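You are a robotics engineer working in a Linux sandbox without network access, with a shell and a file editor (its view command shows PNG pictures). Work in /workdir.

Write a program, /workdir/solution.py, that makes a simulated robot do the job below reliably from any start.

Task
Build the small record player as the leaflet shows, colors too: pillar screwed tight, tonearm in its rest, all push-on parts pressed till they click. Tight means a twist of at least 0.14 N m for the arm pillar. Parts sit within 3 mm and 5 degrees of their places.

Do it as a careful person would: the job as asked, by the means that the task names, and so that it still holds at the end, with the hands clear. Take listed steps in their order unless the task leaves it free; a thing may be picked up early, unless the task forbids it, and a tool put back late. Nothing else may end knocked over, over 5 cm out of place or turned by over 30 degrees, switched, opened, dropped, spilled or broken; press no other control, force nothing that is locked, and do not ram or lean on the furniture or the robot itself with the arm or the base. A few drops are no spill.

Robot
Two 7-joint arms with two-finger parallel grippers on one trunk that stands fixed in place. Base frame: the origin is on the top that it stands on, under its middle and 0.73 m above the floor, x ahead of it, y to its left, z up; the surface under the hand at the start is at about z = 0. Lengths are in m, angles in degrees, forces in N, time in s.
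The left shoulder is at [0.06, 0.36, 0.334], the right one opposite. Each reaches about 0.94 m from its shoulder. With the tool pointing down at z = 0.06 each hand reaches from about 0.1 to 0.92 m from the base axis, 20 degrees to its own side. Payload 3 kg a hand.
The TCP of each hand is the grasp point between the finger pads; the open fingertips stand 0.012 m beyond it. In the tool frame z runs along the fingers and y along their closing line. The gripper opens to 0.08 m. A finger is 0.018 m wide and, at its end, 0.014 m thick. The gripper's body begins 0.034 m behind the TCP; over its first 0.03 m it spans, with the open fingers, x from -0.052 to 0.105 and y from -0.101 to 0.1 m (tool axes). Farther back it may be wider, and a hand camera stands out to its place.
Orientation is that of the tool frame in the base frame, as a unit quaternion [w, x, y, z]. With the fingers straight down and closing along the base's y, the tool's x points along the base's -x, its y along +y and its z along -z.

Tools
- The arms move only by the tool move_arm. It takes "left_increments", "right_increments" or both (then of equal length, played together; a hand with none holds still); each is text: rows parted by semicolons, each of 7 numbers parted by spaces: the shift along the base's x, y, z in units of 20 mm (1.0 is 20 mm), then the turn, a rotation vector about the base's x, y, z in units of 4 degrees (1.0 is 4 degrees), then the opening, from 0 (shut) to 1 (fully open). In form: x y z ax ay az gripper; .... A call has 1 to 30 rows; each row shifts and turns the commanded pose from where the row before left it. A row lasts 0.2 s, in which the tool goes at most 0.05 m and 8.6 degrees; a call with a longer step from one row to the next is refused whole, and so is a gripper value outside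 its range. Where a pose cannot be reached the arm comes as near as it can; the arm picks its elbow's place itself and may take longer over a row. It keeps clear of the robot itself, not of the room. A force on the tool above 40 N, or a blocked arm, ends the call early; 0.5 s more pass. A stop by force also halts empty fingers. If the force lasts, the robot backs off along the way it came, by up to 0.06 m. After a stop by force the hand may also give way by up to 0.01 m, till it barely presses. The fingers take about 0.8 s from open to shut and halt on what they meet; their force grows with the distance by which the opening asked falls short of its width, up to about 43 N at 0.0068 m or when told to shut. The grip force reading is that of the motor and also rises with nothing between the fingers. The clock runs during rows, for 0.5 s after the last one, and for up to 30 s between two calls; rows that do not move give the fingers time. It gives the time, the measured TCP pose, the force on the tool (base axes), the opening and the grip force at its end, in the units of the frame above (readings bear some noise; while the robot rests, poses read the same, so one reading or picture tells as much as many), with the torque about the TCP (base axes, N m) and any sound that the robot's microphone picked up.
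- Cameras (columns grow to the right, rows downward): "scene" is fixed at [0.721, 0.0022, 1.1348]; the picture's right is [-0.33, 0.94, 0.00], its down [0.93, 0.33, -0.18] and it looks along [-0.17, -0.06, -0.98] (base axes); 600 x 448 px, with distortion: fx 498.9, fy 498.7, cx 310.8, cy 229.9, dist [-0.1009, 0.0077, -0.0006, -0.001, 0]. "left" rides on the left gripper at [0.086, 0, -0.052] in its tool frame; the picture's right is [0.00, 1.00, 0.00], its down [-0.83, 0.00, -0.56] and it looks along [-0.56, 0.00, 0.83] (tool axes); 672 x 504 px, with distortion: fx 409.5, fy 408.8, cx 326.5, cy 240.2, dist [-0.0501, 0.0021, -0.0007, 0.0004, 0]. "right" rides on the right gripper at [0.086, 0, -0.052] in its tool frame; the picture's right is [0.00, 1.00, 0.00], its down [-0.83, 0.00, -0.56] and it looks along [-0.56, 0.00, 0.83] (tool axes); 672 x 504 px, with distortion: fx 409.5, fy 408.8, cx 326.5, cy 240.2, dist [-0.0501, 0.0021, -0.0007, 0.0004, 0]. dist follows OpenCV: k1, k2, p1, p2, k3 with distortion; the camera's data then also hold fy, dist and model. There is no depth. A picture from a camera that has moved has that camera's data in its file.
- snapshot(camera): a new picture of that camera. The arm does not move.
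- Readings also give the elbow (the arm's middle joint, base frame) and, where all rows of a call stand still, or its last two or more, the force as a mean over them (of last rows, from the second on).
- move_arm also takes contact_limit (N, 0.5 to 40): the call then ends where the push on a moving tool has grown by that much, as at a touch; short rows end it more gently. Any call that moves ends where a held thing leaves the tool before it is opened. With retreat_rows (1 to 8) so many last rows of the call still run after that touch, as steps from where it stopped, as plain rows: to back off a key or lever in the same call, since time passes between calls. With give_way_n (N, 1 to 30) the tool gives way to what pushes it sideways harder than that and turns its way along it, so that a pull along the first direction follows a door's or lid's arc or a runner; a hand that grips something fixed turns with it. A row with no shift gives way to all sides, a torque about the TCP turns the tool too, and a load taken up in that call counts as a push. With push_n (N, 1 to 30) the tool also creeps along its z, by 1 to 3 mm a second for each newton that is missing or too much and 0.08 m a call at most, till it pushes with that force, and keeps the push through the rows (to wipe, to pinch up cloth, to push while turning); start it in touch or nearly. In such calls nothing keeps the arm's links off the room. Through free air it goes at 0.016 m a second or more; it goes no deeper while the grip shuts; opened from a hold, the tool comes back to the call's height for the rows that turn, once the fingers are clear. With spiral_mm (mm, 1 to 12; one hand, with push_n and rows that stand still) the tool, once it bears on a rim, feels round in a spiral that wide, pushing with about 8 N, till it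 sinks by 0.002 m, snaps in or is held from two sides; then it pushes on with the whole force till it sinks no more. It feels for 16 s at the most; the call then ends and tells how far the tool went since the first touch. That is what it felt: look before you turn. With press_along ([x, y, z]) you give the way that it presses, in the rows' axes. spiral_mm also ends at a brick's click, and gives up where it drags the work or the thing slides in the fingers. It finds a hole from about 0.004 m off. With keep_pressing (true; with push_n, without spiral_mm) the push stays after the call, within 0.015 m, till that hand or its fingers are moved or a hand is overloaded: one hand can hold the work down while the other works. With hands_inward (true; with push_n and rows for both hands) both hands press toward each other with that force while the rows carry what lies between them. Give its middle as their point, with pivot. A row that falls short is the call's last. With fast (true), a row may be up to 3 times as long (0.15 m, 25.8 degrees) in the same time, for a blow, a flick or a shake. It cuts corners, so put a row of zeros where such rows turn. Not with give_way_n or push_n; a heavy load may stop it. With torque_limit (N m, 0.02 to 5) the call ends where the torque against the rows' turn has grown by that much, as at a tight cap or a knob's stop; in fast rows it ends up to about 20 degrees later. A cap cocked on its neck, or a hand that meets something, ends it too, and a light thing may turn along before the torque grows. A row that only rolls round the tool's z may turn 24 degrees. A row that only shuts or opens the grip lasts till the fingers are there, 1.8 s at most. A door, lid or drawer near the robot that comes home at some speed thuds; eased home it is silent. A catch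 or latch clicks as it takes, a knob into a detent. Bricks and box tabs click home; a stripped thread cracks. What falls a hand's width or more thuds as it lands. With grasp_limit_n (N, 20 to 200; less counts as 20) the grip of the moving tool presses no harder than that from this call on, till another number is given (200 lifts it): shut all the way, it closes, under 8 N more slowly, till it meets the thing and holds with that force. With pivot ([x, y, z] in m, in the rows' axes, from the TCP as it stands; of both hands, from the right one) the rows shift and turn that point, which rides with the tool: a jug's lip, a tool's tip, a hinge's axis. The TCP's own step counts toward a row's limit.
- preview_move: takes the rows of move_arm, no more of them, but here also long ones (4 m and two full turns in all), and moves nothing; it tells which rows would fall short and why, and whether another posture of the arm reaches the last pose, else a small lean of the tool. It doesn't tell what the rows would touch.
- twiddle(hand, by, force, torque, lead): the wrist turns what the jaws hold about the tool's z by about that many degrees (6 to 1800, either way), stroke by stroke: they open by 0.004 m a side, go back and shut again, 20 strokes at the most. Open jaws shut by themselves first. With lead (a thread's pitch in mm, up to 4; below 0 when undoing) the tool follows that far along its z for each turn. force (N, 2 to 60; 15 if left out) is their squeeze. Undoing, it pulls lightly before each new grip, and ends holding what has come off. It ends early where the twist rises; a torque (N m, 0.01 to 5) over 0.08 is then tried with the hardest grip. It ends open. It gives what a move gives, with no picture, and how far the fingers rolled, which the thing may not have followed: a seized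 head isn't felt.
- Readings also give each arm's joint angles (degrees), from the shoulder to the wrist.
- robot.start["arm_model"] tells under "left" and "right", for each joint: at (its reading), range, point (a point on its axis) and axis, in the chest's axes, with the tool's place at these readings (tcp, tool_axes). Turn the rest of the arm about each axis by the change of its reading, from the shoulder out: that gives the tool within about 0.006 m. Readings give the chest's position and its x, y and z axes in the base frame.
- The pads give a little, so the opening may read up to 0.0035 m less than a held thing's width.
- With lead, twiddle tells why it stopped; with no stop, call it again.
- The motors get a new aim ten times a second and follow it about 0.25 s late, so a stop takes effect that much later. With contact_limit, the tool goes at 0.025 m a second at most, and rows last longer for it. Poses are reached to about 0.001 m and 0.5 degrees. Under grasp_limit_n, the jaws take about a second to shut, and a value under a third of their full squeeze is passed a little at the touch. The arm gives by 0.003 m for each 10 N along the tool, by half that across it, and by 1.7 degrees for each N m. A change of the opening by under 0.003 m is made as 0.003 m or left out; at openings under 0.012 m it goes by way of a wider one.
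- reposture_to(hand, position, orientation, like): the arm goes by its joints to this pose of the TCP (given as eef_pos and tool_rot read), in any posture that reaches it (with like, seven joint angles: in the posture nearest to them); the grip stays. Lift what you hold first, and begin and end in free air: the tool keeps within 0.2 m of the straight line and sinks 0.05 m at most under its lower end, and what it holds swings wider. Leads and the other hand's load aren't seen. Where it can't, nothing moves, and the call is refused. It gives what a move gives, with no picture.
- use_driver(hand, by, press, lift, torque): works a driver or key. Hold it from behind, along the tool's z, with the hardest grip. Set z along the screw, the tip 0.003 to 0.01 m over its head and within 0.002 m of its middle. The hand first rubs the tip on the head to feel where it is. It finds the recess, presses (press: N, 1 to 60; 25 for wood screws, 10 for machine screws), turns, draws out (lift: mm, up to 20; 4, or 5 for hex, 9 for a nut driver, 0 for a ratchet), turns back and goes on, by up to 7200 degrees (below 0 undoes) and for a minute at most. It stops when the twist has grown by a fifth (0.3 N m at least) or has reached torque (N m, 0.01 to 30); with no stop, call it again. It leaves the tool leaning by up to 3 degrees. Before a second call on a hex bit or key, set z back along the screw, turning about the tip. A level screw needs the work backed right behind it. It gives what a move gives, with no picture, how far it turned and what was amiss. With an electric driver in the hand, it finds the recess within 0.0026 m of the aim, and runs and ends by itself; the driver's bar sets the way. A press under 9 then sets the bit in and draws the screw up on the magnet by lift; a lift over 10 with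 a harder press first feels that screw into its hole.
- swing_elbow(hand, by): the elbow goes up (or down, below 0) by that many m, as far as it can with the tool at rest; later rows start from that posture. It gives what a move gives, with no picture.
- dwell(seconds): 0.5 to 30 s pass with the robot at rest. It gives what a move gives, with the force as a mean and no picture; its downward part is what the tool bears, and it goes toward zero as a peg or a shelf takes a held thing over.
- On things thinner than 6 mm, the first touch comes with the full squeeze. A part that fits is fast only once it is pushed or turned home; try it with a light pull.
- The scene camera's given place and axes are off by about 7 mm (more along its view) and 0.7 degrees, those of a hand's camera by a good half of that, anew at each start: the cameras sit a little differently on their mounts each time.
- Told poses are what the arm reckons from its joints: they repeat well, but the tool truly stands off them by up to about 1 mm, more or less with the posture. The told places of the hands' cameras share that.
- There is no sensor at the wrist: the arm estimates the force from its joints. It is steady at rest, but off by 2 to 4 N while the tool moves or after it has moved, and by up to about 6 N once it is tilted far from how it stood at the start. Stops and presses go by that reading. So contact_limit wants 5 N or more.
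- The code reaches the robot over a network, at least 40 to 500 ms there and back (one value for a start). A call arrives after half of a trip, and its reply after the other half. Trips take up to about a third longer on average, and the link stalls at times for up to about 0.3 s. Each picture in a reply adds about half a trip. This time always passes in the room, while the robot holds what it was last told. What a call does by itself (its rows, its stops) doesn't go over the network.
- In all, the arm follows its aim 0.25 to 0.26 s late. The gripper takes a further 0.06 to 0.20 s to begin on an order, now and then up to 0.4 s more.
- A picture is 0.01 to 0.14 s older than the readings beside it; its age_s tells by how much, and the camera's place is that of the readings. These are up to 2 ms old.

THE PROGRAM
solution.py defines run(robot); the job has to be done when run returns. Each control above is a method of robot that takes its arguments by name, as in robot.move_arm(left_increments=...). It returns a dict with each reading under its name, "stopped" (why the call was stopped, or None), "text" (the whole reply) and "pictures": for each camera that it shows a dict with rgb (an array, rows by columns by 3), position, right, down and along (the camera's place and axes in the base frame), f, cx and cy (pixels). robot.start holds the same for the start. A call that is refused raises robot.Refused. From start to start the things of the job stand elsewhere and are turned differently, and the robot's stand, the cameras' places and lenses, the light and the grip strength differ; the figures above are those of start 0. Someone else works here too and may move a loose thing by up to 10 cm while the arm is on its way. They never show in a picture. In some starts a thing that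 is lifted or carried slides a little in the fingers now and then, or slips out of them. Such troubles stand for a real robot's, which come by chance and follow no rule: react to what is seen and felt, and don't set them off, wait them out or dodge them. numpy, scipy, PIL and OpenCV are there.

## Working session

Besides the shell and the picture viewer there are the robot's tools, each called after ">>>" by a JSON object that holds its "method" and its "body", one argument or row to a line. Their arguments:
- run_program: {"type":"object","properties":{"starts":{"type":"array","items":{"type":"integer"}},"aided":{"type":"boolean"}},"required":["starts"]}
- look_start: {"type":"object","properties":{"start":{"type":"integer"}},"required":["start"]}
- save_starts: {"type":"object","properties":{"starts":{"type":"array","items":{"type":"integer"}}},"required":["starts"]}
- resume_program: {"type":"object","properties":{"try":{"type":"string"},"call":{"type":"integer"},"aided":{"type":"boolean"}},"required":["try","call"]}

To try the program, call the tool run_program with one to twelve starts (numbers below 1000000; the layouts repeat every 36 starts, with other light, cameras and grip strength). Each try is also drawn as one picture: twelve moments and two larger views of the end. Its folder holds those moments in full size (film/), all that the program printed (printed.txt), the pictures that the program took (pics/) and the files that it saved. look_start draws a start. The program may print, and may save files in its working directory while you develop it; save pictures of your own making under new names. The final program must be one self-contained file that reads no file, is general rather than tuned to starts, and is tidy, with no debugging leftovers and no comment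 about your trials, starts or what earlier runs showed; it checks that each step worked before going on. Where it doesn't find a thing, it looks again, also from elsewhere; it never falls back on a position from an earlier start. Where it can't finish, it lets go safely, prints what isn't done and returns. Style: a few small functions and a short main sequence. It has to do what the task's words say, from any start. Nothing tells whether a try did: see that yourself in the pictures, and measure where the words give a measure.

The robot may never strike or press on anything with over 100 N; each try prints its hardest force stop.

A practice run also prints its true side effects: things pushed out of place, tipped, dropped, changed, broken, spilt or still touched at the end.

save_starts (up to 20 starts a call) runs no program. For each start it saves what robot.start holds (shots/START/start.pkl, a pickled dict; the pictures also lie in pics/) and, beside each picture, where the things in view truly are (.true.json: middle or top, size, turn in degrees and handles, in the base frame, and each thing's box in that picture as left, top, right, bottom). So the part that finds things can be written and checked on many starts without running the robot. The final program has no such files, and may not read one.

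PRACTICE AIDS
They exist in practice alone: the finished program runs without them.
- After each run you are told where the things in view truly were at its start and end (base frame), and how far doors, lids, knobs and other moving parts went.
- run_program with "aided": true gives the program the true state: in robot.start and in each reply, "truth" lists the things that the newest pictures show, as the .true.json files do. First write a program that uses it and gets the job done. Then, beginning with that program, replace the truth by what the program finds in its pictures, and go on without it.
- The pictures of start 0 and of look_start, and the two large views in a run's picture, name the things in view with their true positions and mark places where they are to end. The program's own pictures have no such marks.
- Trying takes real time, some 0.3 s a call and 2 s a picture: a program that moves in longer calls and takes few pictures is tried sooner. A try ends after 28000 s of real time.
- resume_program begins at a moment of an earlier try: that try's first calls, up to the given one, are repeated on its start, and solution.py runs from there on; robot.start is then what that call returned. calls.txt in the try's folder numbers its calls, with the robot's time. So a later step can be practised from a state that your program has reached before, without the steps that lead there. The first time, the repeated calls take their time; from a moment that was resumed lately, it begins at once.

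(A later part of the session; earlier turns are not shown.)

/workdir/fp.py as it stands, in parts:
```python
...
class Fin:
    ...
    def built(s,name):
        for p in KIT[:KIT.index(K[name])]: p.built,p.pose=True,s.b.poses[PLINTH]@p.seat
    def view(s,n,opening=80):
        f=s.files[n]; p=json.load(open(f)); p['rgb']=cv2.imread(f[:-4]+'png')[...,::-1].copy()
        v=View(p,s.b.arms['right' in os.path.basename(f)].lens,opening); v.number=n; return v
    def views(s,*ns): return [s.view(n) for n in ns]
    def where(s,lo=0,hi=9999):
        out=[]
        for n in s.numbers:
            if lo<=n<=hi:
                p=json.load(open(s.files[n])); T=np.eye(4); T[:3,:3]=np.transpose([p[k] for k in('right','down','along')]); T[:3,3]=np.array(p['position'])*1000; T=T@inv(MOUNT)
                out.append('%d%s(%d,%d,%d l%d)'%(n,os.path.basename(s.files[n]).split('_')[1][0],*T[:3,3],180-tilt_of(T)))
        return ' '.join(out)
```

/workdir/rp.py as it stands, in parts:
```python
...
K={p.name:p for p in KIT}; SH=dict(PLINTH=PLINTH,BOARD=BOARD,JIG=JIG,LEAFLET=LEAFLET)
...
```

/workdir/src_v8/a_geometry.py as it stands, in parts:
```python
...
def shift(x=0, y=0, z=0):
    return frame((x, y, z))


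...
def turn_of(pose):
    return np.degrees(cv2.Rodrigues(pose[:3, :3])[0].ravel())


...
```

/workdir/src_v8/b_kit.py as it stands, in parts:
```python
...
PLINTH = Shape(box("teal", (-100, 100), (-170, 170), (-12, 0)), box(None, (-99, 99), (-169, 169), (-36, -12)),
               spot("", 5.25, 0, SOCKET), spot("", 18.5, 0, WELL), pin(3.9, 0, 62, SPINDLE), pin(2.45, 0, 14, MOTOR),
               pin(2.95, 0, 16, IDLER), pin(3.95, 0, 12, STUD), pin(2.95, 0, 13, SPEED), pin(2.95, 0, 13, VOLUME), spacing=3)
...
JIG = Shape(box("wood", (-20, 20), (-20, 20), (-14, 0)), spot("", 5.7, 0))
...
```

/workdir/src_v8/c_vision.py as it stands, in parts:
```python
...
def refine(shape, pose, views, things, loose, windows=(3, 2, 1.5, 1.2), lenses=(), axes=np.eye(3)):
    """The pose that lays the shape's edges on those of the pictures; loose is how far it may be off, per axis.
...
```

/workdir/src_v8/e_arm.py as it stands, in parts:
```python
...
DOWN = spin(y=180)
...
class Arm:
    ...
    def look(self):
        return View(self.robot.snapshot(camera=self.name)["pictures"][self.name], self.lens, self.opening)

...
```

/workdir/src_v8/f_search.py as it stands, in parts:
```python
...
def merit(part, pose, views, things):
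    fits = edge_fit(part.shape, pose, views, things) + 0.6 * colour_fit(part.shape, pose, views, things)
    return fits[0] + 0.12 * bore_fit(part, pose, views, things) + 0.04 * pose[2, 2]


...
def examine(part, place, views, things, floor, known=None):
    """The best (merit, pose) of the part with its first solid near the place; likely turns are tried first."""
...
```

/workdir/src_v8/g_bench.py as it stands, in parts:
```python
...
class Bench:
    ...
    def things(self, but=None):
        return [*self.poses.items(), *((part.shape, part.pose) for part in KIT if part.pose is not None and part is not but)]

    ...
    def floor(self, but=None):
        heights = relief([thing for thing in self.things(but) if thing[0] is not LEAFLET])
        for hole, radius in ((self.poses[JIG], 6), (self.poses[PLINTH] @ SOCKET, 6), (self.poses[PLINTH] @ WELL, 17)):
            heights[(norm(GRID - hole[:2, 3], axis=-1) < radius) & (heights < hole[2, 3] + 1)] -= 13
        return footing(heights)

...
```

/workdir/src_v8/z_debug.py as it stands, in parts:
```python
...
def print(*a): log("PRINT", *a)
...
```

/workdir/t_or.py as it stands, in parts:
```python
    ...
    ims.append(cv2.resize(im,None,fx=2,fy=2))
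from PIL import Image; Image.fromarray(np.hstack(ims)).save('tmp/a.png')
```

>>> {"method": "run_program", "body": {
  "starts": [372,373,374,375,376,377,378,379,380,381]
}}

```text
start 372: the program ran to its end; ended at 1852 s after 844 calls; force stops 0; side effects: none; picture: runs/049_start372/film.png
truly, at the start (base frame, m): idler wheel middle [0.609, -0.36, 0.014], turned -89.0 degrees; bearing bush middle [0.56, -0.411, 0.016], turned 45.0 degrees; player platter middle [0.401, -0.33, 0.031], turned 93.0 degrees; record weight middle [0.59, -0.285, 0.018], turned 150.0 degrees; kit tonearm middle [0.447, 0.222, 0.02], turned 90.0 degrees; counterweight middle [0.592, 0.456, 0.007], turned 75.0 degrees; speaker unit middle [0.383, 0.444, 0.013], turned 7.0 degrees; motor pulley middle [0.704, -0.394, 0.016], turned -123.0 degrees; idler cap middle [0.711, 0.07, 0.014], turned 175.0 degrees; arm pillar middle [0.683, 0.193, 0.023], turned -82.0 degrees; arm rest middle [0.38, 0.412, 0.009], turned 0.0 degrees; pivot cap middle [0.694, 0.137, 0.016], turned -47.0 degrees; speaker grille middle [0.461, 0.301, 0.018], turned -124.0 degrees; ribbed knob middle [0.591, 0.22, 0.019], turned 90.0 degrees; ribbed knob middle [0.368, 0.051, 0.019], turned -173.0 degrees; player plinth middle [0.516, 0.0, 0.058], turned 90.0 degrees
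truly, at the end (base frame, m): player platter middle [0.516, -0.072, 0.07], turned 92.0 degrees; record weight middle [0.516, -0.072, 0.101], turned 153.0 degrees; kit tonearm middle [0.503, 0.056, 0.085], turned 91.0 degrees; counterweight middle [0.428, 0.054, 0.088], turned 73.0 degrees; arm pillar middle [0.461, 0.056, 0.073], turned 107.0 degrees; arm rest middle [0.536, 0.056, 0.061], turned 90.0 degrees; pivot cap middle [0.461, 0.056, 0.098], turned -51.0 degrees; speaker grille middle [0.475, 0.125, 0.054], turned -163.0 degrees; ribbed knob middle [0.57, 0.097, 0.055], turned 75.0 degrees; ribbed knob middle [0.57, 0.143, 0.055], turned 129.0 degrees; address label middle [0.41, -0.51, 0.077], turned 90.0 degrees; red shorts middle [0.346, 0.579, 0.034], its own corners (two of the hem, then the upper outer ends) [[0.392, 0.569, 0.001], [0.383, 0.698, 0.001], [0.279, 0.697, 0.005], [0.253, 0.549, 0.002]], the middle of its top edge [0.326, 0.655, 0.001], 18% lying open; label feeder middle [0.384, -0.51, 0.04], turned 90.0 degrees; carton leaflet middle [0.191, -0.83, 0.135], turned 90.0 degrees; small brown carton right top flap middle [0.455, -0.71, 0.006], turned to -0.0 degrees (shut 90.0, open 0.0); small brown carton back top flap middle [0.451, -0.74, 0.013], turned to 0.0 degrees (shut 90.0, open 0.0)
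truly, parts that move: small brown carton right top flap turns from 90 (shut) to 0 (open) degrees: -0 at the start, -0 to -0 on the way, -0 at the end; small brown carton back top flap turns from 90 (shut) to 0 (open) degrees: 0 at the start, 0 to 0 on the way, 0 at the end

start 373: the program ran to its end; ended at 1474 s after 793 calls; force stops 0; side effects: none; picture: runs/049_start373/film.png
truly, at the start (base frame, m): idler wheel middle [0.656, -0.303, 0.014], turned 144.0 degrees; bearing bush middle [0.645, -0.061, 0.02], turned -31.0 degrees; player platter middle [0.439, -0.297, 0.031], turned 90.0 degrees; record weight middle [0.569, -0.372, 0.018], turned 104.0 degrees; kit tonearm middle [0.398, 0.241, 0.02], turned 93.0 degrees; counterweight middle [0.52, 0.379, 0.016], turned -167.0 degrees; speaker unit middle [0.65, 0.416, 0.018], turned 61.0 degrees; motor pulley middle [0.456, -0.411, 0.008], turned 138.0 degrees; idler cap middle [0.626, -0.22, 0.014], turned 128.0 degrees; arm pillar middle [0.702, 0.32, 0.023], turned 129.0 degrees; arm rest middle [0.596, 0.337, 0.017], turned 115.0 degrees; pivot cap middle [0.668, 0.221, 0.016], turned -101.0 degrees; speaker grille middle [0.325, 0.356, 0.014], turned 145.0 degrees; ribbed knob middle [0.617, 0.226, 0.019], turned 3.0 degrees; ribbed knob middle [0.719, 0.424, 0.012], turned 163.0 degrees; player plinth middle [0.516, 0.0, 0.058], turned 90.0 degrees
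truly, at the end (base frame, m): player platter middle [0.516, -0.072, 0.07], turned 93.0 degrees; record weight middle [0.516, -0.072, 0.101], turned 115.0 degrees; kit tonearm middle [0.504, 0.057, 0.085], turned 91.0 degrees; counterweight middle [0.428, 0.055, 0.088], turned -167.0 degrees; arm pillar middle [0.461, 0.056, 0.073], turned 172.0 degrees; arm rest middle [0.536, 0.056, 0.061], turned -90.0 degrees; pivot cap middle [0.461, 0.056, 0.098], turned -103.0 degrees; speaker grille middle [0.476, 0.125, 0.054], turned 137.0 degrees; ribbed knob middle [0.571, 0.097, 0.055], turned 6.0 degrees; ribbed knob middle [0.571, 0.143, 0.055], turned -74.0 degrees; address label middle [0.41, -0.51, 0.077], turned 90.0 degrees; red shorts middle [0.346, 0.579, 0.034], its own corners (two of the hem, then the upper outer ends) [[0.392, 0.569, 0.001], [0.383, 0.698, 0.001], [0.279, 0.697, 0.005], [0.253, 0.549, 0.002]], the middle of its top edge [0.326, 0.655, 0.001], 18% lying open; label feeder middle [0.384, -0.51, 0.04], turned 90.0 degrees; carton leaflet middle [0.191, -0.83, 0.135], turned 90.0 degrees; small brown carton right top flap middle [0.455, -0.71, 0.006], turned to -0.0 degrees (shut 90.0, open 0.0); small brown carton back top flap middle [0.451, -0.74, 0.013], turned to 0.0 degrees (shut 90.0, open 0.0)
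truly, parts that move: small brown carton right top flap turns from 90 (shut) to 0 (open) degrees: -0 at the start, -0 to -0 on the way, -0 at the end; small brown carton back top flap turns from 90 (shut) to 0 (open) degrees: 0 at the start, 0 to 0 on the way, 0 at the end

start 374: the program ran to its end; ended at 1726 s after 918 calls; force stops 0; side effects: none; picture: runs/049_start374/film.png
truly, at the start (base frame, m): idler wheel middle [0.675, -0.066, 0.014], turned 20.0 degrees; bearing bush middle [0.593, -0.412, 0.016], turned 7.0 degrees; player platter middle [0.439, -0.297, 0.031], turned 90.0 degrees; record weight middle [0.625, -0.358, 0.018], turned -77.0 degrees; kit tonearm middle [0.425, 0.249, 0.02], turned 87.0 degrees; counterweight middle [0.505, 0.472, 0.007], turned 173.0 degrees; motor pulley middle [0.714, -0.272, 0.016], turned -53.0 degrees; idler cap middle [0.694, 0.083, 0.014], turned 131.0 degrees; arm pillar middle [0.687, 0.012, 0.023], turned 140.0 degrees; arm rest middle [0.387, 0.284, 0.017], turned -112.0 degrees; pivot cap middle [0.657, 0.119, 0.016], turned 179.0 degrees; speaker grille middle [0.459, 0.345, 0.018], turned 132.0 degrees; ribbed knob middle [0.653, 0.165, 0.019], turned -125.0 degrees; ribbed knob middle [0.709, 0.31, 0.019], turned 151.0 degrees; player plinth middle [0.516, 0.0, 0.058], turned 90.0 degrees; brown project board middle [0.531, 0.0, 0.012], turned 90.0 degrees
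truly, at the end (base frame, m): player platter middle [0.516, -0.072, 0.07], turned 93.0 degrees; record weight middle [0.516, -0.072, 0.101], turned -65.0 degrees; kit tonearm middle [0.504, 0.056, 0.085], turned 90.0 degrees; counterweight middle [0.429, 0.056, 0.088], turned 83.0 degrees; arm pillar middle [0.461, 0.056, 0.073], turned -24.0 degrees; arm rest middle [0.536, 0.056, 0.061], turned -89.0 degrees; pivot cap middle [0.461, 0.056, 0.098], turned 179.0 degrees; speaker grille middle [0.476, 0.125, 0.054], turned 160.0 degrees; ribbed knob middle [0.571, 0.097, 0.055], turned -53.0 degrees; ribbed knob middle [0.571, 0.143, 0.055], turned 150.0 degrees; address label middle [0.41, -0.51, 0.077], turned 90.0 degrees; red shorts middle [0.346, 0.579, 0.034], its own corners (two of the hem, then the upper outer ends) [[0.392, 0.569, 0.001], [0.383, 0.698, 0.001], [0.279, 0.697, 0.005], [0.253, 0.549, 0.002]], the middle of its top edge [0.326, 0.655, 0.001], 18% lying open; label feeder middle [0.384, -0.51, 0.04], turned 90.0 degrees; carton leaflet middle [0.191, -0.83, 0.135], turned 90.0 degrees; small brown carton right top flap middle [0.455, -0.71, 0.006], turned to -0.0 degrees (shut 90.0, open 0.0); small brown carton back top flap middle [0.451, -0.74, 0.013], turned to 0.0 degrees (shut 90.0, open 0.0)
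truly, parts that move: small brown carton right top flap turns from 90 (shut) to 0 (open) degrees: -0 at the start, -0 to -0 on the way, -0 at the end; small brown carton back top flap turns from 90 (shut) to 0 (open) degrees: 0 at the start, 0 to 0 on the way, 0 at the end
Trying again: the left arm did not get where it was sent: stopped (left hand): the held thing left the tool; the commanded pose is now the measured one
Trying again: the left arm did not get where it was sent: stopped (left hand): the held thing left the tool; the commanded pose is now the measured one

start 375: the program ran to its end; ended at 1497 s after 752 calls; force stops 0; side effects: none; picture: runs/049_start375/film.png
truly, at the start (base frame, m): idler wheel middle [0.67, -0.149, 0.014], turned -113.0 degrees; bearing bush middle [0.643, 0.02, 0.02], turned -22.0 degrees; player platter middle [0.355, -0.282, 0.029], turned -100.0 degrees; record weight middle [0.559, -0.181, 0.018], turned -144.0 degrees; kit tonearm middle [0.428, 0.277, 0.02], turned -113.0 degrees; counterweight middle [0.558, 0.542, 0.007], turned 176.0 degrees; speaker unit middle [0.698, 0.381, 0.022], turned 110.0 degrees; motor pulley middle [0.677, -0.036, 0.016], turned 142.0 degrees; idler cap middle [0.615, -0.149, 0.014], turned 178.0 degrees; arm pillar middle [0.658, 0.087, 0.023], turned -157.0 degrees; arm rest middle [0.518, 0.349, 0.017], turned 113.0 degrees; pivot cap middle [0.663, 0.182, 0.016], turned -142.0 degrees; speaker grille middle [0.432, 0.431, 0.018], turned -24.0 degrees; ribbed knob middle [0.591, 0.27, 0.019], turned 90.0 degrees; ribbed knob middle [0.383, 0.193, 0.019], turned -172.0 degrees; player plinth middle [0.516, 0.05, 0.058], turned 90.0 degrees
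truly, at the end (base frame, m): player platter middle [0.516, -0.022, 0.07], turned -96.0 degrees; record weight middle [0.515, -0.022, 0.101], turned -141.0 degrees; kit tonearm middle [0.503, 0.106, 0.085], turned 91.0 degrees; counterweight middle [0.428, 0.105, 0.088], turned 179.0 degrees; arm pillar middle [0.461, 0.106, 0.073], turned 55.0 degrees; arm rest middle [0.536, 0.106, 0.061], turned -90.0 degrees; pivot cap middle [0.461, 0.106, 0.098], turned -145.0 degrees; speaker grille middle [0.476, 0.175, 0.054], turned -26.0 degrees; ribbed knob middle [0.571, 0.147, 0.055], turned 105.0 degrees; ribbed knob middle [0.57, 0.193, 0.055], turned -112.0 degrees; red shorts middle [0.346, 0.629, 0.034], its own corners (two of the hem, then the upper outer ends) [[0.392, 0.619, 0.001], [0.383, 0.748, 0.001], [0.279, 0.747, 0.005], [0.253, 0.599, 0.002]], the middle of its top edge [0.326, 0.705, 0.001], 18% lying open; address label middle [0.41, -0.46, 0.077], turned 90.0 degrees; carton leaflet middle [0.191, -0.78, 0.135], turned 90.0 degrees; label feeder middle [0.384, -0.46, 0.04], turned 90.0 degrees; small brown carton back top flap middle [0.451, -0.69, 0.013], turned to 0.0 degrees (shut 90.0, open 0.0); small brown carton right top flap middle [0.455, -0.66, 0.006], turned to -0.0 degrees (shut 90.0, open 0.0)
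truly, parts that move: small brown carton back top flap turns from 90 (shut) to 0 (open) degrees: 0 at the start, 0 to 0 on the way, 0 at the end; small brown carton right top flap turns from 90 (shut) to 0 (open) degrees: -0 at the start, -0 to -0 on the way, -0 at the end
Trying again: the arm pillar is not where it was

start 376: the program ran to its end; ended at 1813 s after 864 calls; force stops 0; side effects: none; picture: runs/049_start376/film.png
truly, at the start (base frame, m): idler wheel middle [0.693, -0.275, 0.014], turned 179.0 degrees; bearing bush middle [0.663, -0.442, 0.02], turned -98.0 degrees; player platter middle [0.436, -0.437, 0.031], turned -92.0 degrees; record weight middle [0.568, -0.377, 0.018], turned -5.0 degrees; kit tonearm middle [0.459, 0.173, 0.02], turned 82.0 degrees; counterweight middle [0.673, 0.199, 0.016], turned -51.0 degrees; speaker unit middle [0.506, 0.309, 0.019], turned 164.0 degrees; motor pulley middle [0.424, -0.297, 0.016], turned 153.0 degrees; idler cap middle [0.663, -0.496, 0.014], turned 132.0 degrees; arm pillar middle [0.698, 0.114, 0.023], turned 116.0 degrees; arm rest middle [0.562, 0.292, 0.017], turned 118.0 degrees; pivot cap middle [0.709, 0.268, 0.016], turned -149.0 degrees; speaker grille middle [0.543, 0.386, 0.009], turned -6.0 degrees; ribbed knob middle [0.572, 0.117, 0.019], turned -109.0 degrees; ribbed knob middle [0.706, -0.082, 0.019], turned 132.0 degrees; player plinth middle [0.516, -0.1, 0.058], turned 90.0 degrees
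truly, at the end (base frame, m): player platter middle [0.517, -0.172, 0.07], turned -96.0 degrees; record weight middle [0.517, -0.172, 0.101], turned 2.0 degrees; kit tonearm middle [0.504, -0.044, 0.085], turned 90.0 degrees; counterweight middle [0.429, -0.045, 0.088], turned -48.0 degrees; arm pillar middle [0.461, -0.044, 0.073], turned 46.0 degrees; arm rest middle [0.536, -0.044, 0.061], turned 88.0 degrees; pivot cap middle [0.462, -0.044, 0.099], turned -152.0 degrees; speaker grille middle [0.477, 0.025, 0.054], turned -10.0 degrees; ribbed knob middle [0.572, -0.003, 0.055], turned -81.0 degrees; ribbed knob middle [0.572, 0.043, 0.055], turned 152.0 degrees; address label middle [0.41, -0.61, 0.077], turned 90.0 degrees; label feeder middle [0.384, -0.61, 0.04], turned 90.0 degrees; red shorts middle [0.346, 0.479, 0.034], its own corners (two of the hem, then the upper outer ends) [[0.392, 0.469, 0.001], [0.383, 0.598, 0.001], [0.279, 0.597, 0.005], [0.253, 0.449, 0.002]], the middle of its top edge [0.326, 0.555, 0.001], 18% lying open; treat box middle [0.552, -0.655, 0.018], turned 93.0 degrees; toy fish middle [0.553, -0.565, 0.013], turned 175.0 degrees; small brown carton right top flap middle [0.455, -0.81, 0.006], turned to -0.0 degrees (shut 90.0, open 0.0)
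truly, parts that move: small brown carton right top flap turns from 90 (shut) to 0 (open) degrees: -0 at the start, -0 to -0 on the way, -0 at the end
Trying again: the right arm did not get where it was sent: stopped (right hand): the held thing left the tool; the commanded pose is now the measured one
Trying again: the tonearm is not where it was

start 377: the program ran to its end; ended at 1466 s after 758 calls; force stops 0; side effects: none; picture: runs/049_start377/film.png
truly, at the start (base frame, m): idler wheel middle [0.756, -0.318, 0.014], turned -81.0 degrees; bearing bush middle [0.413, 0.068, 0.02], turned 34.0 degrees; player platter middle [0.489, -0.247, 0.031], turned 90.0 degrees; record weight middle [0.664, -0.32, 0.018], turned 65.0 degrees; kit tonearm middle [0.497, 0.272, 0.02], turned 90.0 degrees; counterweight middle [0.47, 0.444, 0.016], turned -87.0 degrees; speaker unit middle [0.538, 0.51, 0.013], turned -53.0 degrees; motor pulley middle [0.756, -0.176, 0.016], turned -72.0 degrees; idler cap middle [0.708, 0.119, 0.014], turned -65.0 degrees; arm pillar middle [0.667, 0.323, 0.023], turned -55.0 degrees; arm rest middle [0.429, 0.432, 0.017], turned -87.0 degrees; pivot cap middle [0.591, 0.323, 0.016], turned -172.0 degrees; speaker grille middle [0.716, 0.408, 0.018], turned 91.0 degrees; ribbed knob middle [0.669, 0.278, 0.019], turned 24.0 degrees; ribbed knob middle [0.454, 0.333, 0.019], turned -88.0 degrees; red shorts middle [0.396, 0.629, 0.034], its own corners (two of the hem, then the upper outer ends) [[0.442, 0.619, 0.001], [0.433, 0.748, 0.001], [0.329, 0.747, 0.005], [0.303, 0.599, 0.002]], the middle of its top edge [0.376, 0.705, 0.001], 18% lying open
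truly, at the end (base frame, m): player platter middle [0.566, -0.023, 0.07], turned 89.0 degrees; record weight middle [0.566, -0.023, 0.101], turned 42.0 degrees; kit tonearm middle [0.554, 0.105, 0.085], turned 90.0 degrees; counterweight middle [0.479, 0.105, 0.088], turned -28.0 degrees; arm pillar middle [0.511, 0.106, 0.073], turned 28.0 degrees; arm rest middle [0.586, 0.106, 0.061], turned 90.0 degrees; pivot cap middle [0.511, 0.106, 0.098], turned -157.0 degrees; speaker grille middle [0.526, 0.175, 0.054], turned 89.0 degrees; ribbed knob middle [0.621, 0.146, 0.055], turned 29.0 degrees; ribbed knob middle [0.621, 0.192, 0.055], turned -83.0 degrees; carton leaflet middle [0.241, -0.78, 0.135], turned 90.0 degrees; red shorts middle [0.396, 0.629, 0.034], its own corners (two of the hem, then the upper outer ends) [[0.442, 0.619, 0.001], [0.433, 0.748, 0.001], [0.329, 0.747, 0.005], [0.303, 0.599, 0.002]], the middle of its top edge [0.376, 0.705, 0.001], 18% lying open; address label middle [0.46, -0.46, 0.077], turned 90.0 degrees; label feeder middle [0.434, -0.46, 0.04], turned 90.0 degrees; small brown carton back top flap middle [0.501, -0.69, 0.013], turned to 0.0 degrees (shut 90.0, open 0.0); small brown carton right top flap middle [0.505, -0.66, 0.006], turned to -0.0 degrees (shut 90.0, open 0.0)
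truly, parts that move: small brown carton back top flap turns from 90 (shut) to 0 (open) degrees: 0 at the start, 0 to 0 on the way, 0 at the end; small brown carton right top flap turns from 90 (shut) to 0 (open) degrees: -0 at the start, -0 to -0 on the way, -0 at the end
Trying again: the idler cap is not where it was

start 378: the program ran to its end; ended at 3526 s after 1557 calls; force stops 0; side effects: none; picture: runs/049_start378/film.png
truly, at the start (base frame, m): idler wheel middle [0.707, -0.098, 0.014], turned -63.0 degrees; bearing bush middle [0.568, -0.24, 0.02], turned 93.0 degrees; player platter middle [0.439, -0.297, 0.031], turned 90.0 degrees; record weight middle [0.581, -0.338, 0.018], turned 23.0 degrees; kit tonearm middle [0.492, 0.271, 0.02], turned -176.0 degrees; counterweight middle [0.428, 0.409, 0.009], turned 179.0 degrees; speaker unit middle [0.652, 0.353, 0.022], turned 173.0 degrees; motor pulley middle [0.726, -0.393, 0.007], turned 4.0 degrees; arm pillar middle [0.37, 0.14, 0.023], turned -156.0 degrees; arm rest middle [0.551, 0.399, 0.017], turned 20.0 degrees; pivot cap middle [0.709, 0.38, 0.016], turned -2.0 degrees; speaker grille middle [0.334, 0.293, 0.015], turned -135.0 degrees; ribbed knob middle [0.652, 0.169, 0.019], turned -66.0 degrees; ribbed knob middle [0.693, 0.23, 0.019], turned 134.0 degrees; player plinth middle [0.516, 0.0, 0.058], turned 90.0 degrees; brown project board middle [0.531, 0.0, 0.012], turned 90.0 degrees
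truly, at the end (base frame, m): player platter middle [0.519, -0.074, 0.07], turned 95.0 degrees; record weight middle [0.519, -0.074, 0.101], turned 30.0 degrees; kit tonearm middle [0.494, 0.27, 0.02], turned -176.0 degrees; counterweight middle [0.428, 0.409, 0.009], turned 179.0 degrees; speaker unit middle [0.654, 0.352, 0.022], turned 173.0 degrees; arm pillar middle [0.371, 0.141, 0.023], turned -156.0 degrees; arm rest middle [0.539, 0.054, 0.061], turned 81.0 degrees; pivot cap middle [0.711, 0.379, 0.016], turned -2.0 degrees; speaker grille middle [0.334, 0.293, 0.015], turned -136.0 degrees; ribbed knob middle [0.654, 0.168, 0.019], turned -66.0 degrees; ribbed knob middle [0.695, 0.229, 0.019], turned 134.0 degrees; player plinth middle [0.519, -0.002, 0.058], turned 90.0 degrees; brown project board middle [0.533, -0.001, 0.012], turned 90.0 degrees; address label middle [0.41, -0.51, 0.077], turned 90.0 degrees; label feeder middle [0.384, -0.51, 0.04], turned 90.0 degrees; small record player leaflet middle [0.216, -0.104, 0.133], turned 93.0 degrees
Trying again: the arm rest does not go home
Trying again: the arm rest does not go home
Trying again: the arm rest does not go home
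Trying again: the arm rest does not go home
Trying again: the arm rest does not go home
Trying again: the arm rest does not go home
Trying again: the arm rest does not go home
Trying again: the arm rest does not go home
Trying again: the arm rest does not go home
Trying again: the arm rest does not go home
Trying again: the arm rest does not go home
Trying again: the arm rest does not go home
Trying again: the arm rest does not go home
Trying again: the arm rest does not go home
Trying again: the arm rest does not go home
Trying again: the arm rest does not go home
Trying again: the arm rest does not go home
Trying again: the arm rest does not go home
Trying again: the arm rest does not go home
Stopped: the arm rest could not be built in
Not done: arm rest, arm pillar, tonearm, counterweight, pivot cap, speaker, orange knob, white knob, grille

start 379: the program ran to its end; ended at 1524 s after 807 calls; force stops 0; side effects: none; picture: runs/049_start379/film.png
truly, at the start (base frame, m): idler wheel middle [0.698, -0.313, 0.014], turned -172.0 degrees; bearing bush middle [0.658, 0.018, 0.02], turned -103.0 degrees; player platter middle [0.439, -0.297, 0.031], turned 90.0 degrees; record weight middle [0.622, -0.36, 0.018], turned 33.0 degrees; kit tonearm middle [0.378, 0.063, 0.02], turned -7.0 degrees; counterweight middle [0.633, 0.358, 0.016], turned -161.0 degrees; speaker unit middle [0.419, 0.386, 0.022], turned -80.0 degrees; motor pulley middle [0.582, -0.249, 0.016], turned -168.0 degrees; idler cap middle [0.68, -0.1, 0.014], turned -149.0 degrees; arm pillar middle [0.699, 0.093, 0.023], turned 149.0 degrees; arm rest middle [0.335, 0.369, 0.013], turned 62.0 degrees; pivot cap middle [0.681, 0.286, 0.016], turned 135.0 degrees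; speaker grille middle [0.521, 0.479, 0.009], turned 45.0 degrees; ribbed knob middle [0.537, 0.241, 0.019], turned -10.0 degrees; ribbed knob middle [0.713, 0.35, 0.019], turned -39.0 degrees; player plinth middle [0.516, 0.0, 0.058], turned 90.0 degrees
truly, at the end (base frame, m): player platter middle [0.516, -0.072, 0.07], turned 92.0 degrees; record weight middle [0.516, -0.072, 0.101], turned 11.0 degrees; kit tonearm middle [0.503, 0.056, 0.085], turned 91.0 degrees; counterweight middle [0.428, 0.055, 0.088], turned -155.0 degrees; arm pillar middle [0.461, 0.056, 0.073], turned -21.0 degrees; arm rest middle [0.536, 0.056, 0.061], turned 89.0 degrees; pivot cap middle [0.461, 0.056, 0.098], turned 135.0 degrees; speaker grille middle [0.475, 0.125, 0.054], turned 32.0 degrees; ribbed knob middle [0.57, 0.097, 0.055], turned -7.0 degrees; ribbed knob middle [0.57, 0.143, 0.055], turned -44.0 degrees; address label middle [0.41, -0.51, 0.077], turned 90.0 degrees; red shorts middle [0.346, 0.579, 0.034], its own corners (two of the hem, then the upper outer ends) [[0.392, 0.569, 0.001], [0.383, 0.698, 0.001], [0.279, 0.697, 0.005], [0.253, 0.549, 0.002]], the middle of its top edge [0.326, 0.655, 0.001], 18% lying open; label feeder middle [0.384, -0.51, 0.04], turned 90.0 degrees; carton leaflet middle [0.191, -0.83, 0.135], turned 90.0 degrees; small brown carton right top flap middle [0.455, -0.71, 0.006], turned to -0.0 degrees (shut 90.0, open 0.0); small brown carton back top flap middle [0.451, -0.74, 0.013], turned to 0.0 degrees (shut 90.0, open 0.0)
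truly, parts that move: small brown carton right top flap turns from 90 (shut) to 0 (open) degrees: -0 at the start, -0 to -0 on the way, -0 at the end; small brown carton back top flap turns from 90 (shut) to 0 (open) degrees: 0 at the start, 0 to 0 on the way, 0 at the end
Trying again: the hand met something on its way to the tonearm
Trying again: the hand met something on its way to the tonearm

start 380: the program ran to its end; ended at 1462 s after 718 calls; force stops 0; side effects: none; picture: runs/049_start380/film.png
truly, at the start (base frame, m): idler wheel middle [0.702, -0.223, 0.014], turned -163.0 degrees; bearing bush middle [0.673, -0.064, 0.02], turned 58.0 degrees; player platter middle [0.439, -0.297, 0.031], turned 90.0 degrees; record weight middle [0.571, -0.361, 0.018], turned 108.0 degrees; kit tonearm middle [0.447, 0.222, 0.02], turned 90.0 degrees; counterweight middle [0.501, 0.368, 0.016], turned 164.0 degrees; speaker unit middle [0.605, 0.349, 0.022], turned 180.0 degrees; motor pulley middle [0.627, -0.197, 0.016], turned -30.0 degrees; idler cap middle [0.629, -0.373, 0.014], turned -37.0 degrees; arm pillar middle [0.692, 0.099, 0.023], turned 27.0 degrees; arm rest middle [0.697, 0.323, 0.017], turned -90.0 degrees; pivot cap middle [0.711, 0.366, 0.016], turned -31.0 degrees; speaker grille middle [0.583, 0.464, 0.009], turned 92.0 degrees; ribbed knob middle [0.645, 0.222, 0.019], turned 169.0 degrees; ribbed knob middle [0.669, -0.013, 0.019], turned 123.0 degrees; player plinth middle [0.516, 0.0, 0.058], turned 90.0 degrees
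truly, at the end (base frame, m): player platter middle [0.516, -0.072, 0.07], turned 93.0 degrees; record weight middle [0.515, -0.071, 0.101], turned 115.0 degrees; kit tonearm middle [0.503, 0.057, 0.085], turned 90.0 degrees; counterweight middle [0.428, 0.056, 0.088], turned 164.0 degrees; arm pillar middle [0.46, 0.056, 0.073], turned 15.0 degrees; arm rest middle [0.535, 0.056, 0.061], turned -90.0 degrees; pivot cap middle [0.461, 0.056, 0.099], turned -25.0 degrees; speaker grille middle [0.475, 0.125, 0.054], turned 93.0 degrees; ribbed knob middle [0.57, 0.097, 0.055], turned 173.0 degrees; ribbed knob middle [0.57, 0.143, 0.055], turned 163.0 degrees; address label middle [0.41, -0.51, 0.077], turned 90.0 degrees; red shorts middle [0.346, 0.579, 0.034], its own corners (two of the hem, then the upper outer ends) [[0.392, 0.569, 0.001], [0.383, 0.698, 0.001], [0.279, 0.697, 0.005], [0.253, 0.549, 0.002]], the middle of its top edge [0.326, 0.655, 0.001], 18% lying open; label feeder middle [0.384, -0.51, 0.04], turned 90.0 degrees; carton leaflet middle [0.191, -0.83, 0.135], turned 90.0 degrees; small brown carton back top flap middle [0.451, -0.74, 0.013], turned to 0.0 degrees (shut 90.0, open 0.0); treat box middle [0.552, -0.555, 0.018], turned 93.0 degrees
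truly, parts that move: small brown carton back top flap turns from 90 (shut) to 0 (open) degrees: 0 at the start, 0 to 0 on the way, 0 at the end
Trying again: the bearing bush is not where it was

start 381: the program ran to its end; ended at 1810 s after 805 calls; force stops 0; side effects: none; picture: runs/049_start381/film.png
truly, at the start (base frame, m): idler wheel middle [0.628, -0.171, 0.014], turned 94.0 degrees; bearing bush middle [0.758, -0.1, 0.02], turned -1.0 degrees; player platter middle [0.489, -0.247, 0.031], turned 90.0 degrees; record weight middle [0.742, -0.324, 0.018], turned -30.0 degrees; kit tonearm middle [0.423, -0.026, 0.02], turned 12.0 degrees; counterweight middle [0.687, 0.43, 0.016], turned 34.0 degrees; speaker unit middle [0.406, 0.459, 0.019], turned -147.0 degrees; motor pulley middle [0.646, -0.338, 0.016], turned -166.0 degrees; idler cap middle [0.665, -0.286, 0.014], turned -145.0 degrees; arm pillar middle [0.446, 0.276, 0.023], turned -143.0 degrees; arm rest middle [0.382, 0.345, 0.012], turned 54.0 degrees; pivot cap middle [0.757, 0.238, 0.016], turned -5.0 degrees; speaker grille middle [0.544, 0.474, 0.014], turned -136.0 degrees; ribbed knob middle [0.571, 0.26, 0.019], turned -43.0 degrees; ribbed knob middle [0.746, 0.29, 0.019], turned 102.0 degrees; player plinth middle [0.566, 0.05, 0.058], turned 90.0 degrees
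truly, at the end (base frame, m): player platter middle [0.565, -0.022, 0.07], turned 87.0 degrees; record weight middle [0.566, -0.022, 0.101], turned -14.0 degrees; kit tonearm middle [0.553, 0.106, 0.085], turned 91.0 degrees; counterweight middle [0.478, 0.104, 0.088], turned 36.0 degrees; arm pillar middle [0.51, 0.106, 0.073], turned 115.0 degrees; arm rest middle [0.585, 0.106, 0.061], turned -90.0 degrees; pivot cap middle [0.51, 0.106, 0.098], turned -6.0 degrees; speaker grille middle [0.525, 0.175, 0.054], turned -175.0 degrees; ribbed knob middle [0.62, 0.147, 0.055], turned -39.0 degrees; ribbed knob middle [0.62, 0.193, 0.055], turned 103.0 degrees; carton leaflet middle [0.241, -0.78, 0.135], turned 90.0 degrees; red shorts middle [0.396, 0.629, 0.034], its own corners (two of the hem, then the upper outer ends) [[0.442, 0.619, 0.001], [0.433, 0.748, 0.001], [0.329, 0.747, 0.005], [0.303, 0.599, 0.002]], the middle of its top edge [0.376, 0.705, 0.001], 18% lying open; address label middle [0.46, -0.46, 0.077], turned 90.0 degrees; label feeder middle [0.434, -0.46, 0.04], turned 90.0 degrees; small brown carton back top flap middle [0.501, -0.69, 0.013], turned to 0.0 degrees (shut 90.0, open 0.0); small brown carton back wall middle [0.59, -0.69, 0.013], turned to 178.0 degrees (shut 90.0, open 0.0)
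truly, parts that move: small brown carton back top flap turns from 90 (shut) to 0 (open) degrees: 0 at the start, 0 to 0 on the way, 0 at the end; small brown carton back wall turns from 90 (shut) to 0 (open) degrees: 178 at the start, 178 to 178 on the way, 178 at the end
Trying again: the tonearm did not go onto its seat
```

```bash
cd /workdir; cat fp.py; awk '{printf "%s:%s ", $1, substr($4,1,2)}' runs/049_start378/calls.txt | cut -d' ' -f300-460; ls runs/049_start378/pics | sed -n '1,8p'
```

```text
"""replay of runs without the debug layer, from their pics folder"""
from rp import *
import json,os
class Fin:
    def __init__(s,name):
        s.dir=glob.glob('/workdir/runs/%s*'%name)[0]; s.start=int(s.dir.split('start')[-1])
        r=Rob(); r.start=load(s.start%36); b=s.b=Bench(r)
        s.files={int(os.path.basename(f).split('_')[0]):f for f in glob.glob(s.dir+'/pics/*.json') if 'scene' not in f and '/000_' not in f}
        s.numbers=sorted(s.files); f='/workdir/tmp/fin_%s.pkl'%name
        for p in KIT: p.pose,p.built,p.sought=None,False,[]
        if not os.path.exists(f):
            V=s.views(*s.numbers[:18]); b.overview=lambda *a:V[:2]; b.tours=lambda c:V[2:]; b.first_survey(); del b.overview,b.tours
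            pickle.dump(([b.poses[k] for k in SH.values()],[(p.pose,p.fit) for p in KIT],b.clutter,[(a.lens.error,a.lens.cast) for a in b.arms]),open(f,'wb'))
        P,Q,b.clutter,L=pickle.load(open(f,'rb')); b.poses={k:dict(zip(SH.values(),P))[k] for k in (PLINTH,LEAFLET,BOARD,JIG)}
        for p,q in zip(KIT,Q): p.pose,p.fit=q
        for a,l in zip(b.arms,L): a.lens.error,a.lens.cast=l
    def built(s,name):
        for p in KIT[:KIT.index(K[name])]: p.built,p.pose=True,s.b.poses[PLINTH]@p.seat
    def view(s,n,opening=80):
        f=s.files[n]; p=json.load(open(f)); p['rgb']=cv2.imread(f[:-4]+'png')[...,::-1].copy()
        v=View(p,s.b.arms['right' in os.path.basename(f)].lens,opening); v.number=n; return v
    def views(s,*ns): return [s.view(n) for n in ns]
    def where(s,lo=0,hi=9999):
        out=[]
        for n in s.numbers:
            if lo<=n<=hi:
                p=json.load(open(s.files[n])); T=np.eye(4); T[:3,:3]=np.transpose([p[k] for k in('right','down','along')]); T[:3,3]=np.array(p['position'])*1000; T=T@inv(MOUNT)
                out.append('%d%s(%d,%d,%d l%d)'%(n,os.path.basename(s.files[n]).split('_')[1][0],*T[:3,3],180-tilt_of(T)))
        return ' '.join(out)
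300:sn 301:re 302:sn 303:re 304:sn 305:mo 306:re 307:mo 308:sn 309:mo 310:mo 311:sn 312:mo 313:re 314:mo 315:sn 316:mo 317:mo 318:mo 319:mo 320:mo 321:re 322:sn 323:re 324:sn 325:re 326:sn 327:re 328:sn 329:re 330:re 331:re 332:sn 333:re 334:sn 335:re 336:sn 337:re 338:sn 339:mo 340:re 341:mo 342:sn 343:mo 344:mo 345:sn 346:mo 347:re 348:mo 349:sn 350:mo 351:mo 352:mo 353:mo 354:mo 355:re 356:mo 357:sn 358:re 359:sn 360:re 361:sn 362:re 363:sn 364:mo 365:re 366:mo 367:sn 368:mo 369:mo 370:sn 371:mo 372:re 373:mo 374:sn 375:mo 376:mo 377:mo 378:mo 379:mo 380:mo 381:mo 382:mo 383:mo 384:re 385:sn 386:re 387:sn 388:re 389:sn 390:re 391:sn 392:mo 393:re 394:mo 395:mo 396:mo 397:mo 398:mo 399:re 400:sn 401:re 402:sn 403:re 404:sn 405:re 406:sn 407:mo 408:re 409:mo 410:mo 411:mo 412:mo 413:mo 414:mo 415:mo 416:re 417:sn 418:re 419:sn 420:re 421:sn 422:re 423:sn 424:re 425:sn 426:re 427:sn 428:re 429:sn 430:re 431:sn 432:re 433:sn 434:re 435:sn 436:re 437:sn 438:re 439:sn 440:mo 441:re 442:mo 443:mo 444:mo 445:mo 446:mo 447:mo 448:mo 449:re 450:sn 451:re 452:sn 453:re 454:sn 455:re 456:sn 457:mo 458:re 459:mo 460:mo
000_left.json
000_left.png
000_right.json
000_right.png
000_scene.json
000_scene.png
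003_left.json
003_left.png
```

```bash
cd /workdir && export OMP_NUM_THREADS=1 OPENBLAS_NUM_THREADS=1; cat > t_378.py <<'EOF'
from fp import *
r=Fin('049_start378'); b=r.b; r.built('arm rest'); p=K['arm rest']
calls=[int(l.split()[0]) for l in open(r.dir+'/calls.txt') if 'snapshot' in l]
num=dict(zip(calls,r.numbers)); print(len(calls),len(r.numbers))
print(r.where(num[342],num[406]))
tiles=[]
for c in (357,359,361,363,367,370,374,385,387):
    im=cv2.resize(cv2.imread(r.files[num[c]][:-4]+'png'),(520,390),interpolation=cv2.INTER_AREA); cv2.putText(im,str(c),(5,22),0,0.7,(0,0,255),2); tiles.append(im)
cv2.imwrite('tmp/a.png',np.vstack([np.hstack(tiles[k:k+3]) for k in (0,3,6)]))
V=r.views(*[num[c] for c in (357,359,361,363)])
p.pose=b.poses[JIG]@shift(z=-12)
fit,pose=examine(p,p.centre,V,b.things(p),b.floor(p),p.pose); print('jig',fit,pose[:3,3],turn_of(pose))
for c in (367,370,374):
    v=r.view(num[c],18.5); print(c,v.tool[:3,3],turn_of(v.tool@inv(DOWN)))
seat=b.poses[PLINTH]@p.seat
for cs in ((385,387,389,391),(400,402,404,406),(417,419,421,423)):
    V=r.views(*[num[c] for c in cs]); q=refine(p.shape,seat,V,b.things(p),(2,2,2,1,1,6)); print(cs,merit(p,q,V,b.things(p)),(inv(seat)@q)[:3,3],turn_of(inv(seat)@q))
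EOF
time python t_378.py; sed -n '367,398p' runs/049_start378/calls.txt | tr '\n' ';'
```

```text
528 528
383l(553,394,61 l47) 387l(554,394,25 l47) 391l(395,328,64 l42) 399l(398,317,111 l0) 401l(397,317,110 l0) 403l(397,317,110 l0) 406l(397,317,110 l0) 410l(398,318,100 l0) 413l(398,318,65 l0) 417l(536,55,111 l0) 429l(537,55,133 l0) 431l(537,54,133 l0) 433l(537,54,133 l0) 435l(537,54,133 l0) 445l(537,54,134 l0) 447l(537,55,134 l0) 449l(537,55,134 l0) 451l(537,55,134 l0)
jig 0.9422394334932489 [397.62 318.55   9.83] [ -0.01  -0.24 -70.67]
367 [398.01 318.27 100.02] [  0.24  -0.36 -70.64]
370 [398.36 318.22  65.49] [ -0.26  -0.33 -70.69]
374 [536.62  55.73 111.34] [-0.22 -0.69  0.22]
(385, 387, 389, 391) 0.8605756716747716 [ 0.03 -0.16  0.21] [ 0.02 -0.16 -8.87]
(400, 402, 404, 406) 0.8891266231686011 [-0.14 -0.11 -0.43] [ 0.25  0.02 -9.3 ]
(417, 419, 421, 423) 0.8919120948912129 [ 0.01 -0.11 -0.15] [ 0.28  0.   -9.35]
367 677.0 s snapshot;368 680.0 s move_arm;369 681.3 s move_arm;370 681.4 s snapshot;371 682.7 s move_arm;372 685.9 s reposture_to;373 687.0 s move_arm;374 687.1 s snapshot;375 688.4 s move_arm;376 690.8 s move_arm;377 691.9 s move_arm;378 693.3 s move_arm;379 711.2 s move_arm;380 713.5 s move_arm;381 715.8 s move_arm;382 717.2 s move_arm;383 718.6 s move_arm;384 724.4 s reposture_to;385 724.6 s snapshot;386 727.7 s reposture_to;387 727.9 s snapshot;388 731.0 s reposture_to;389 731.2 s snapshot;390 734.3 s reposture_to;391 734.5 s snapshot;392 736.6 s move_arm;393 738.8 s reposture_to;394 739.9 s move_arm;395 742.7 s move_arm;396 745.7 s move_arm;397 747.1 s move_arm;398 748.7 s move_arm;
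real	0m39.515s
user	0m39.057s
sys	0m0.220s
```

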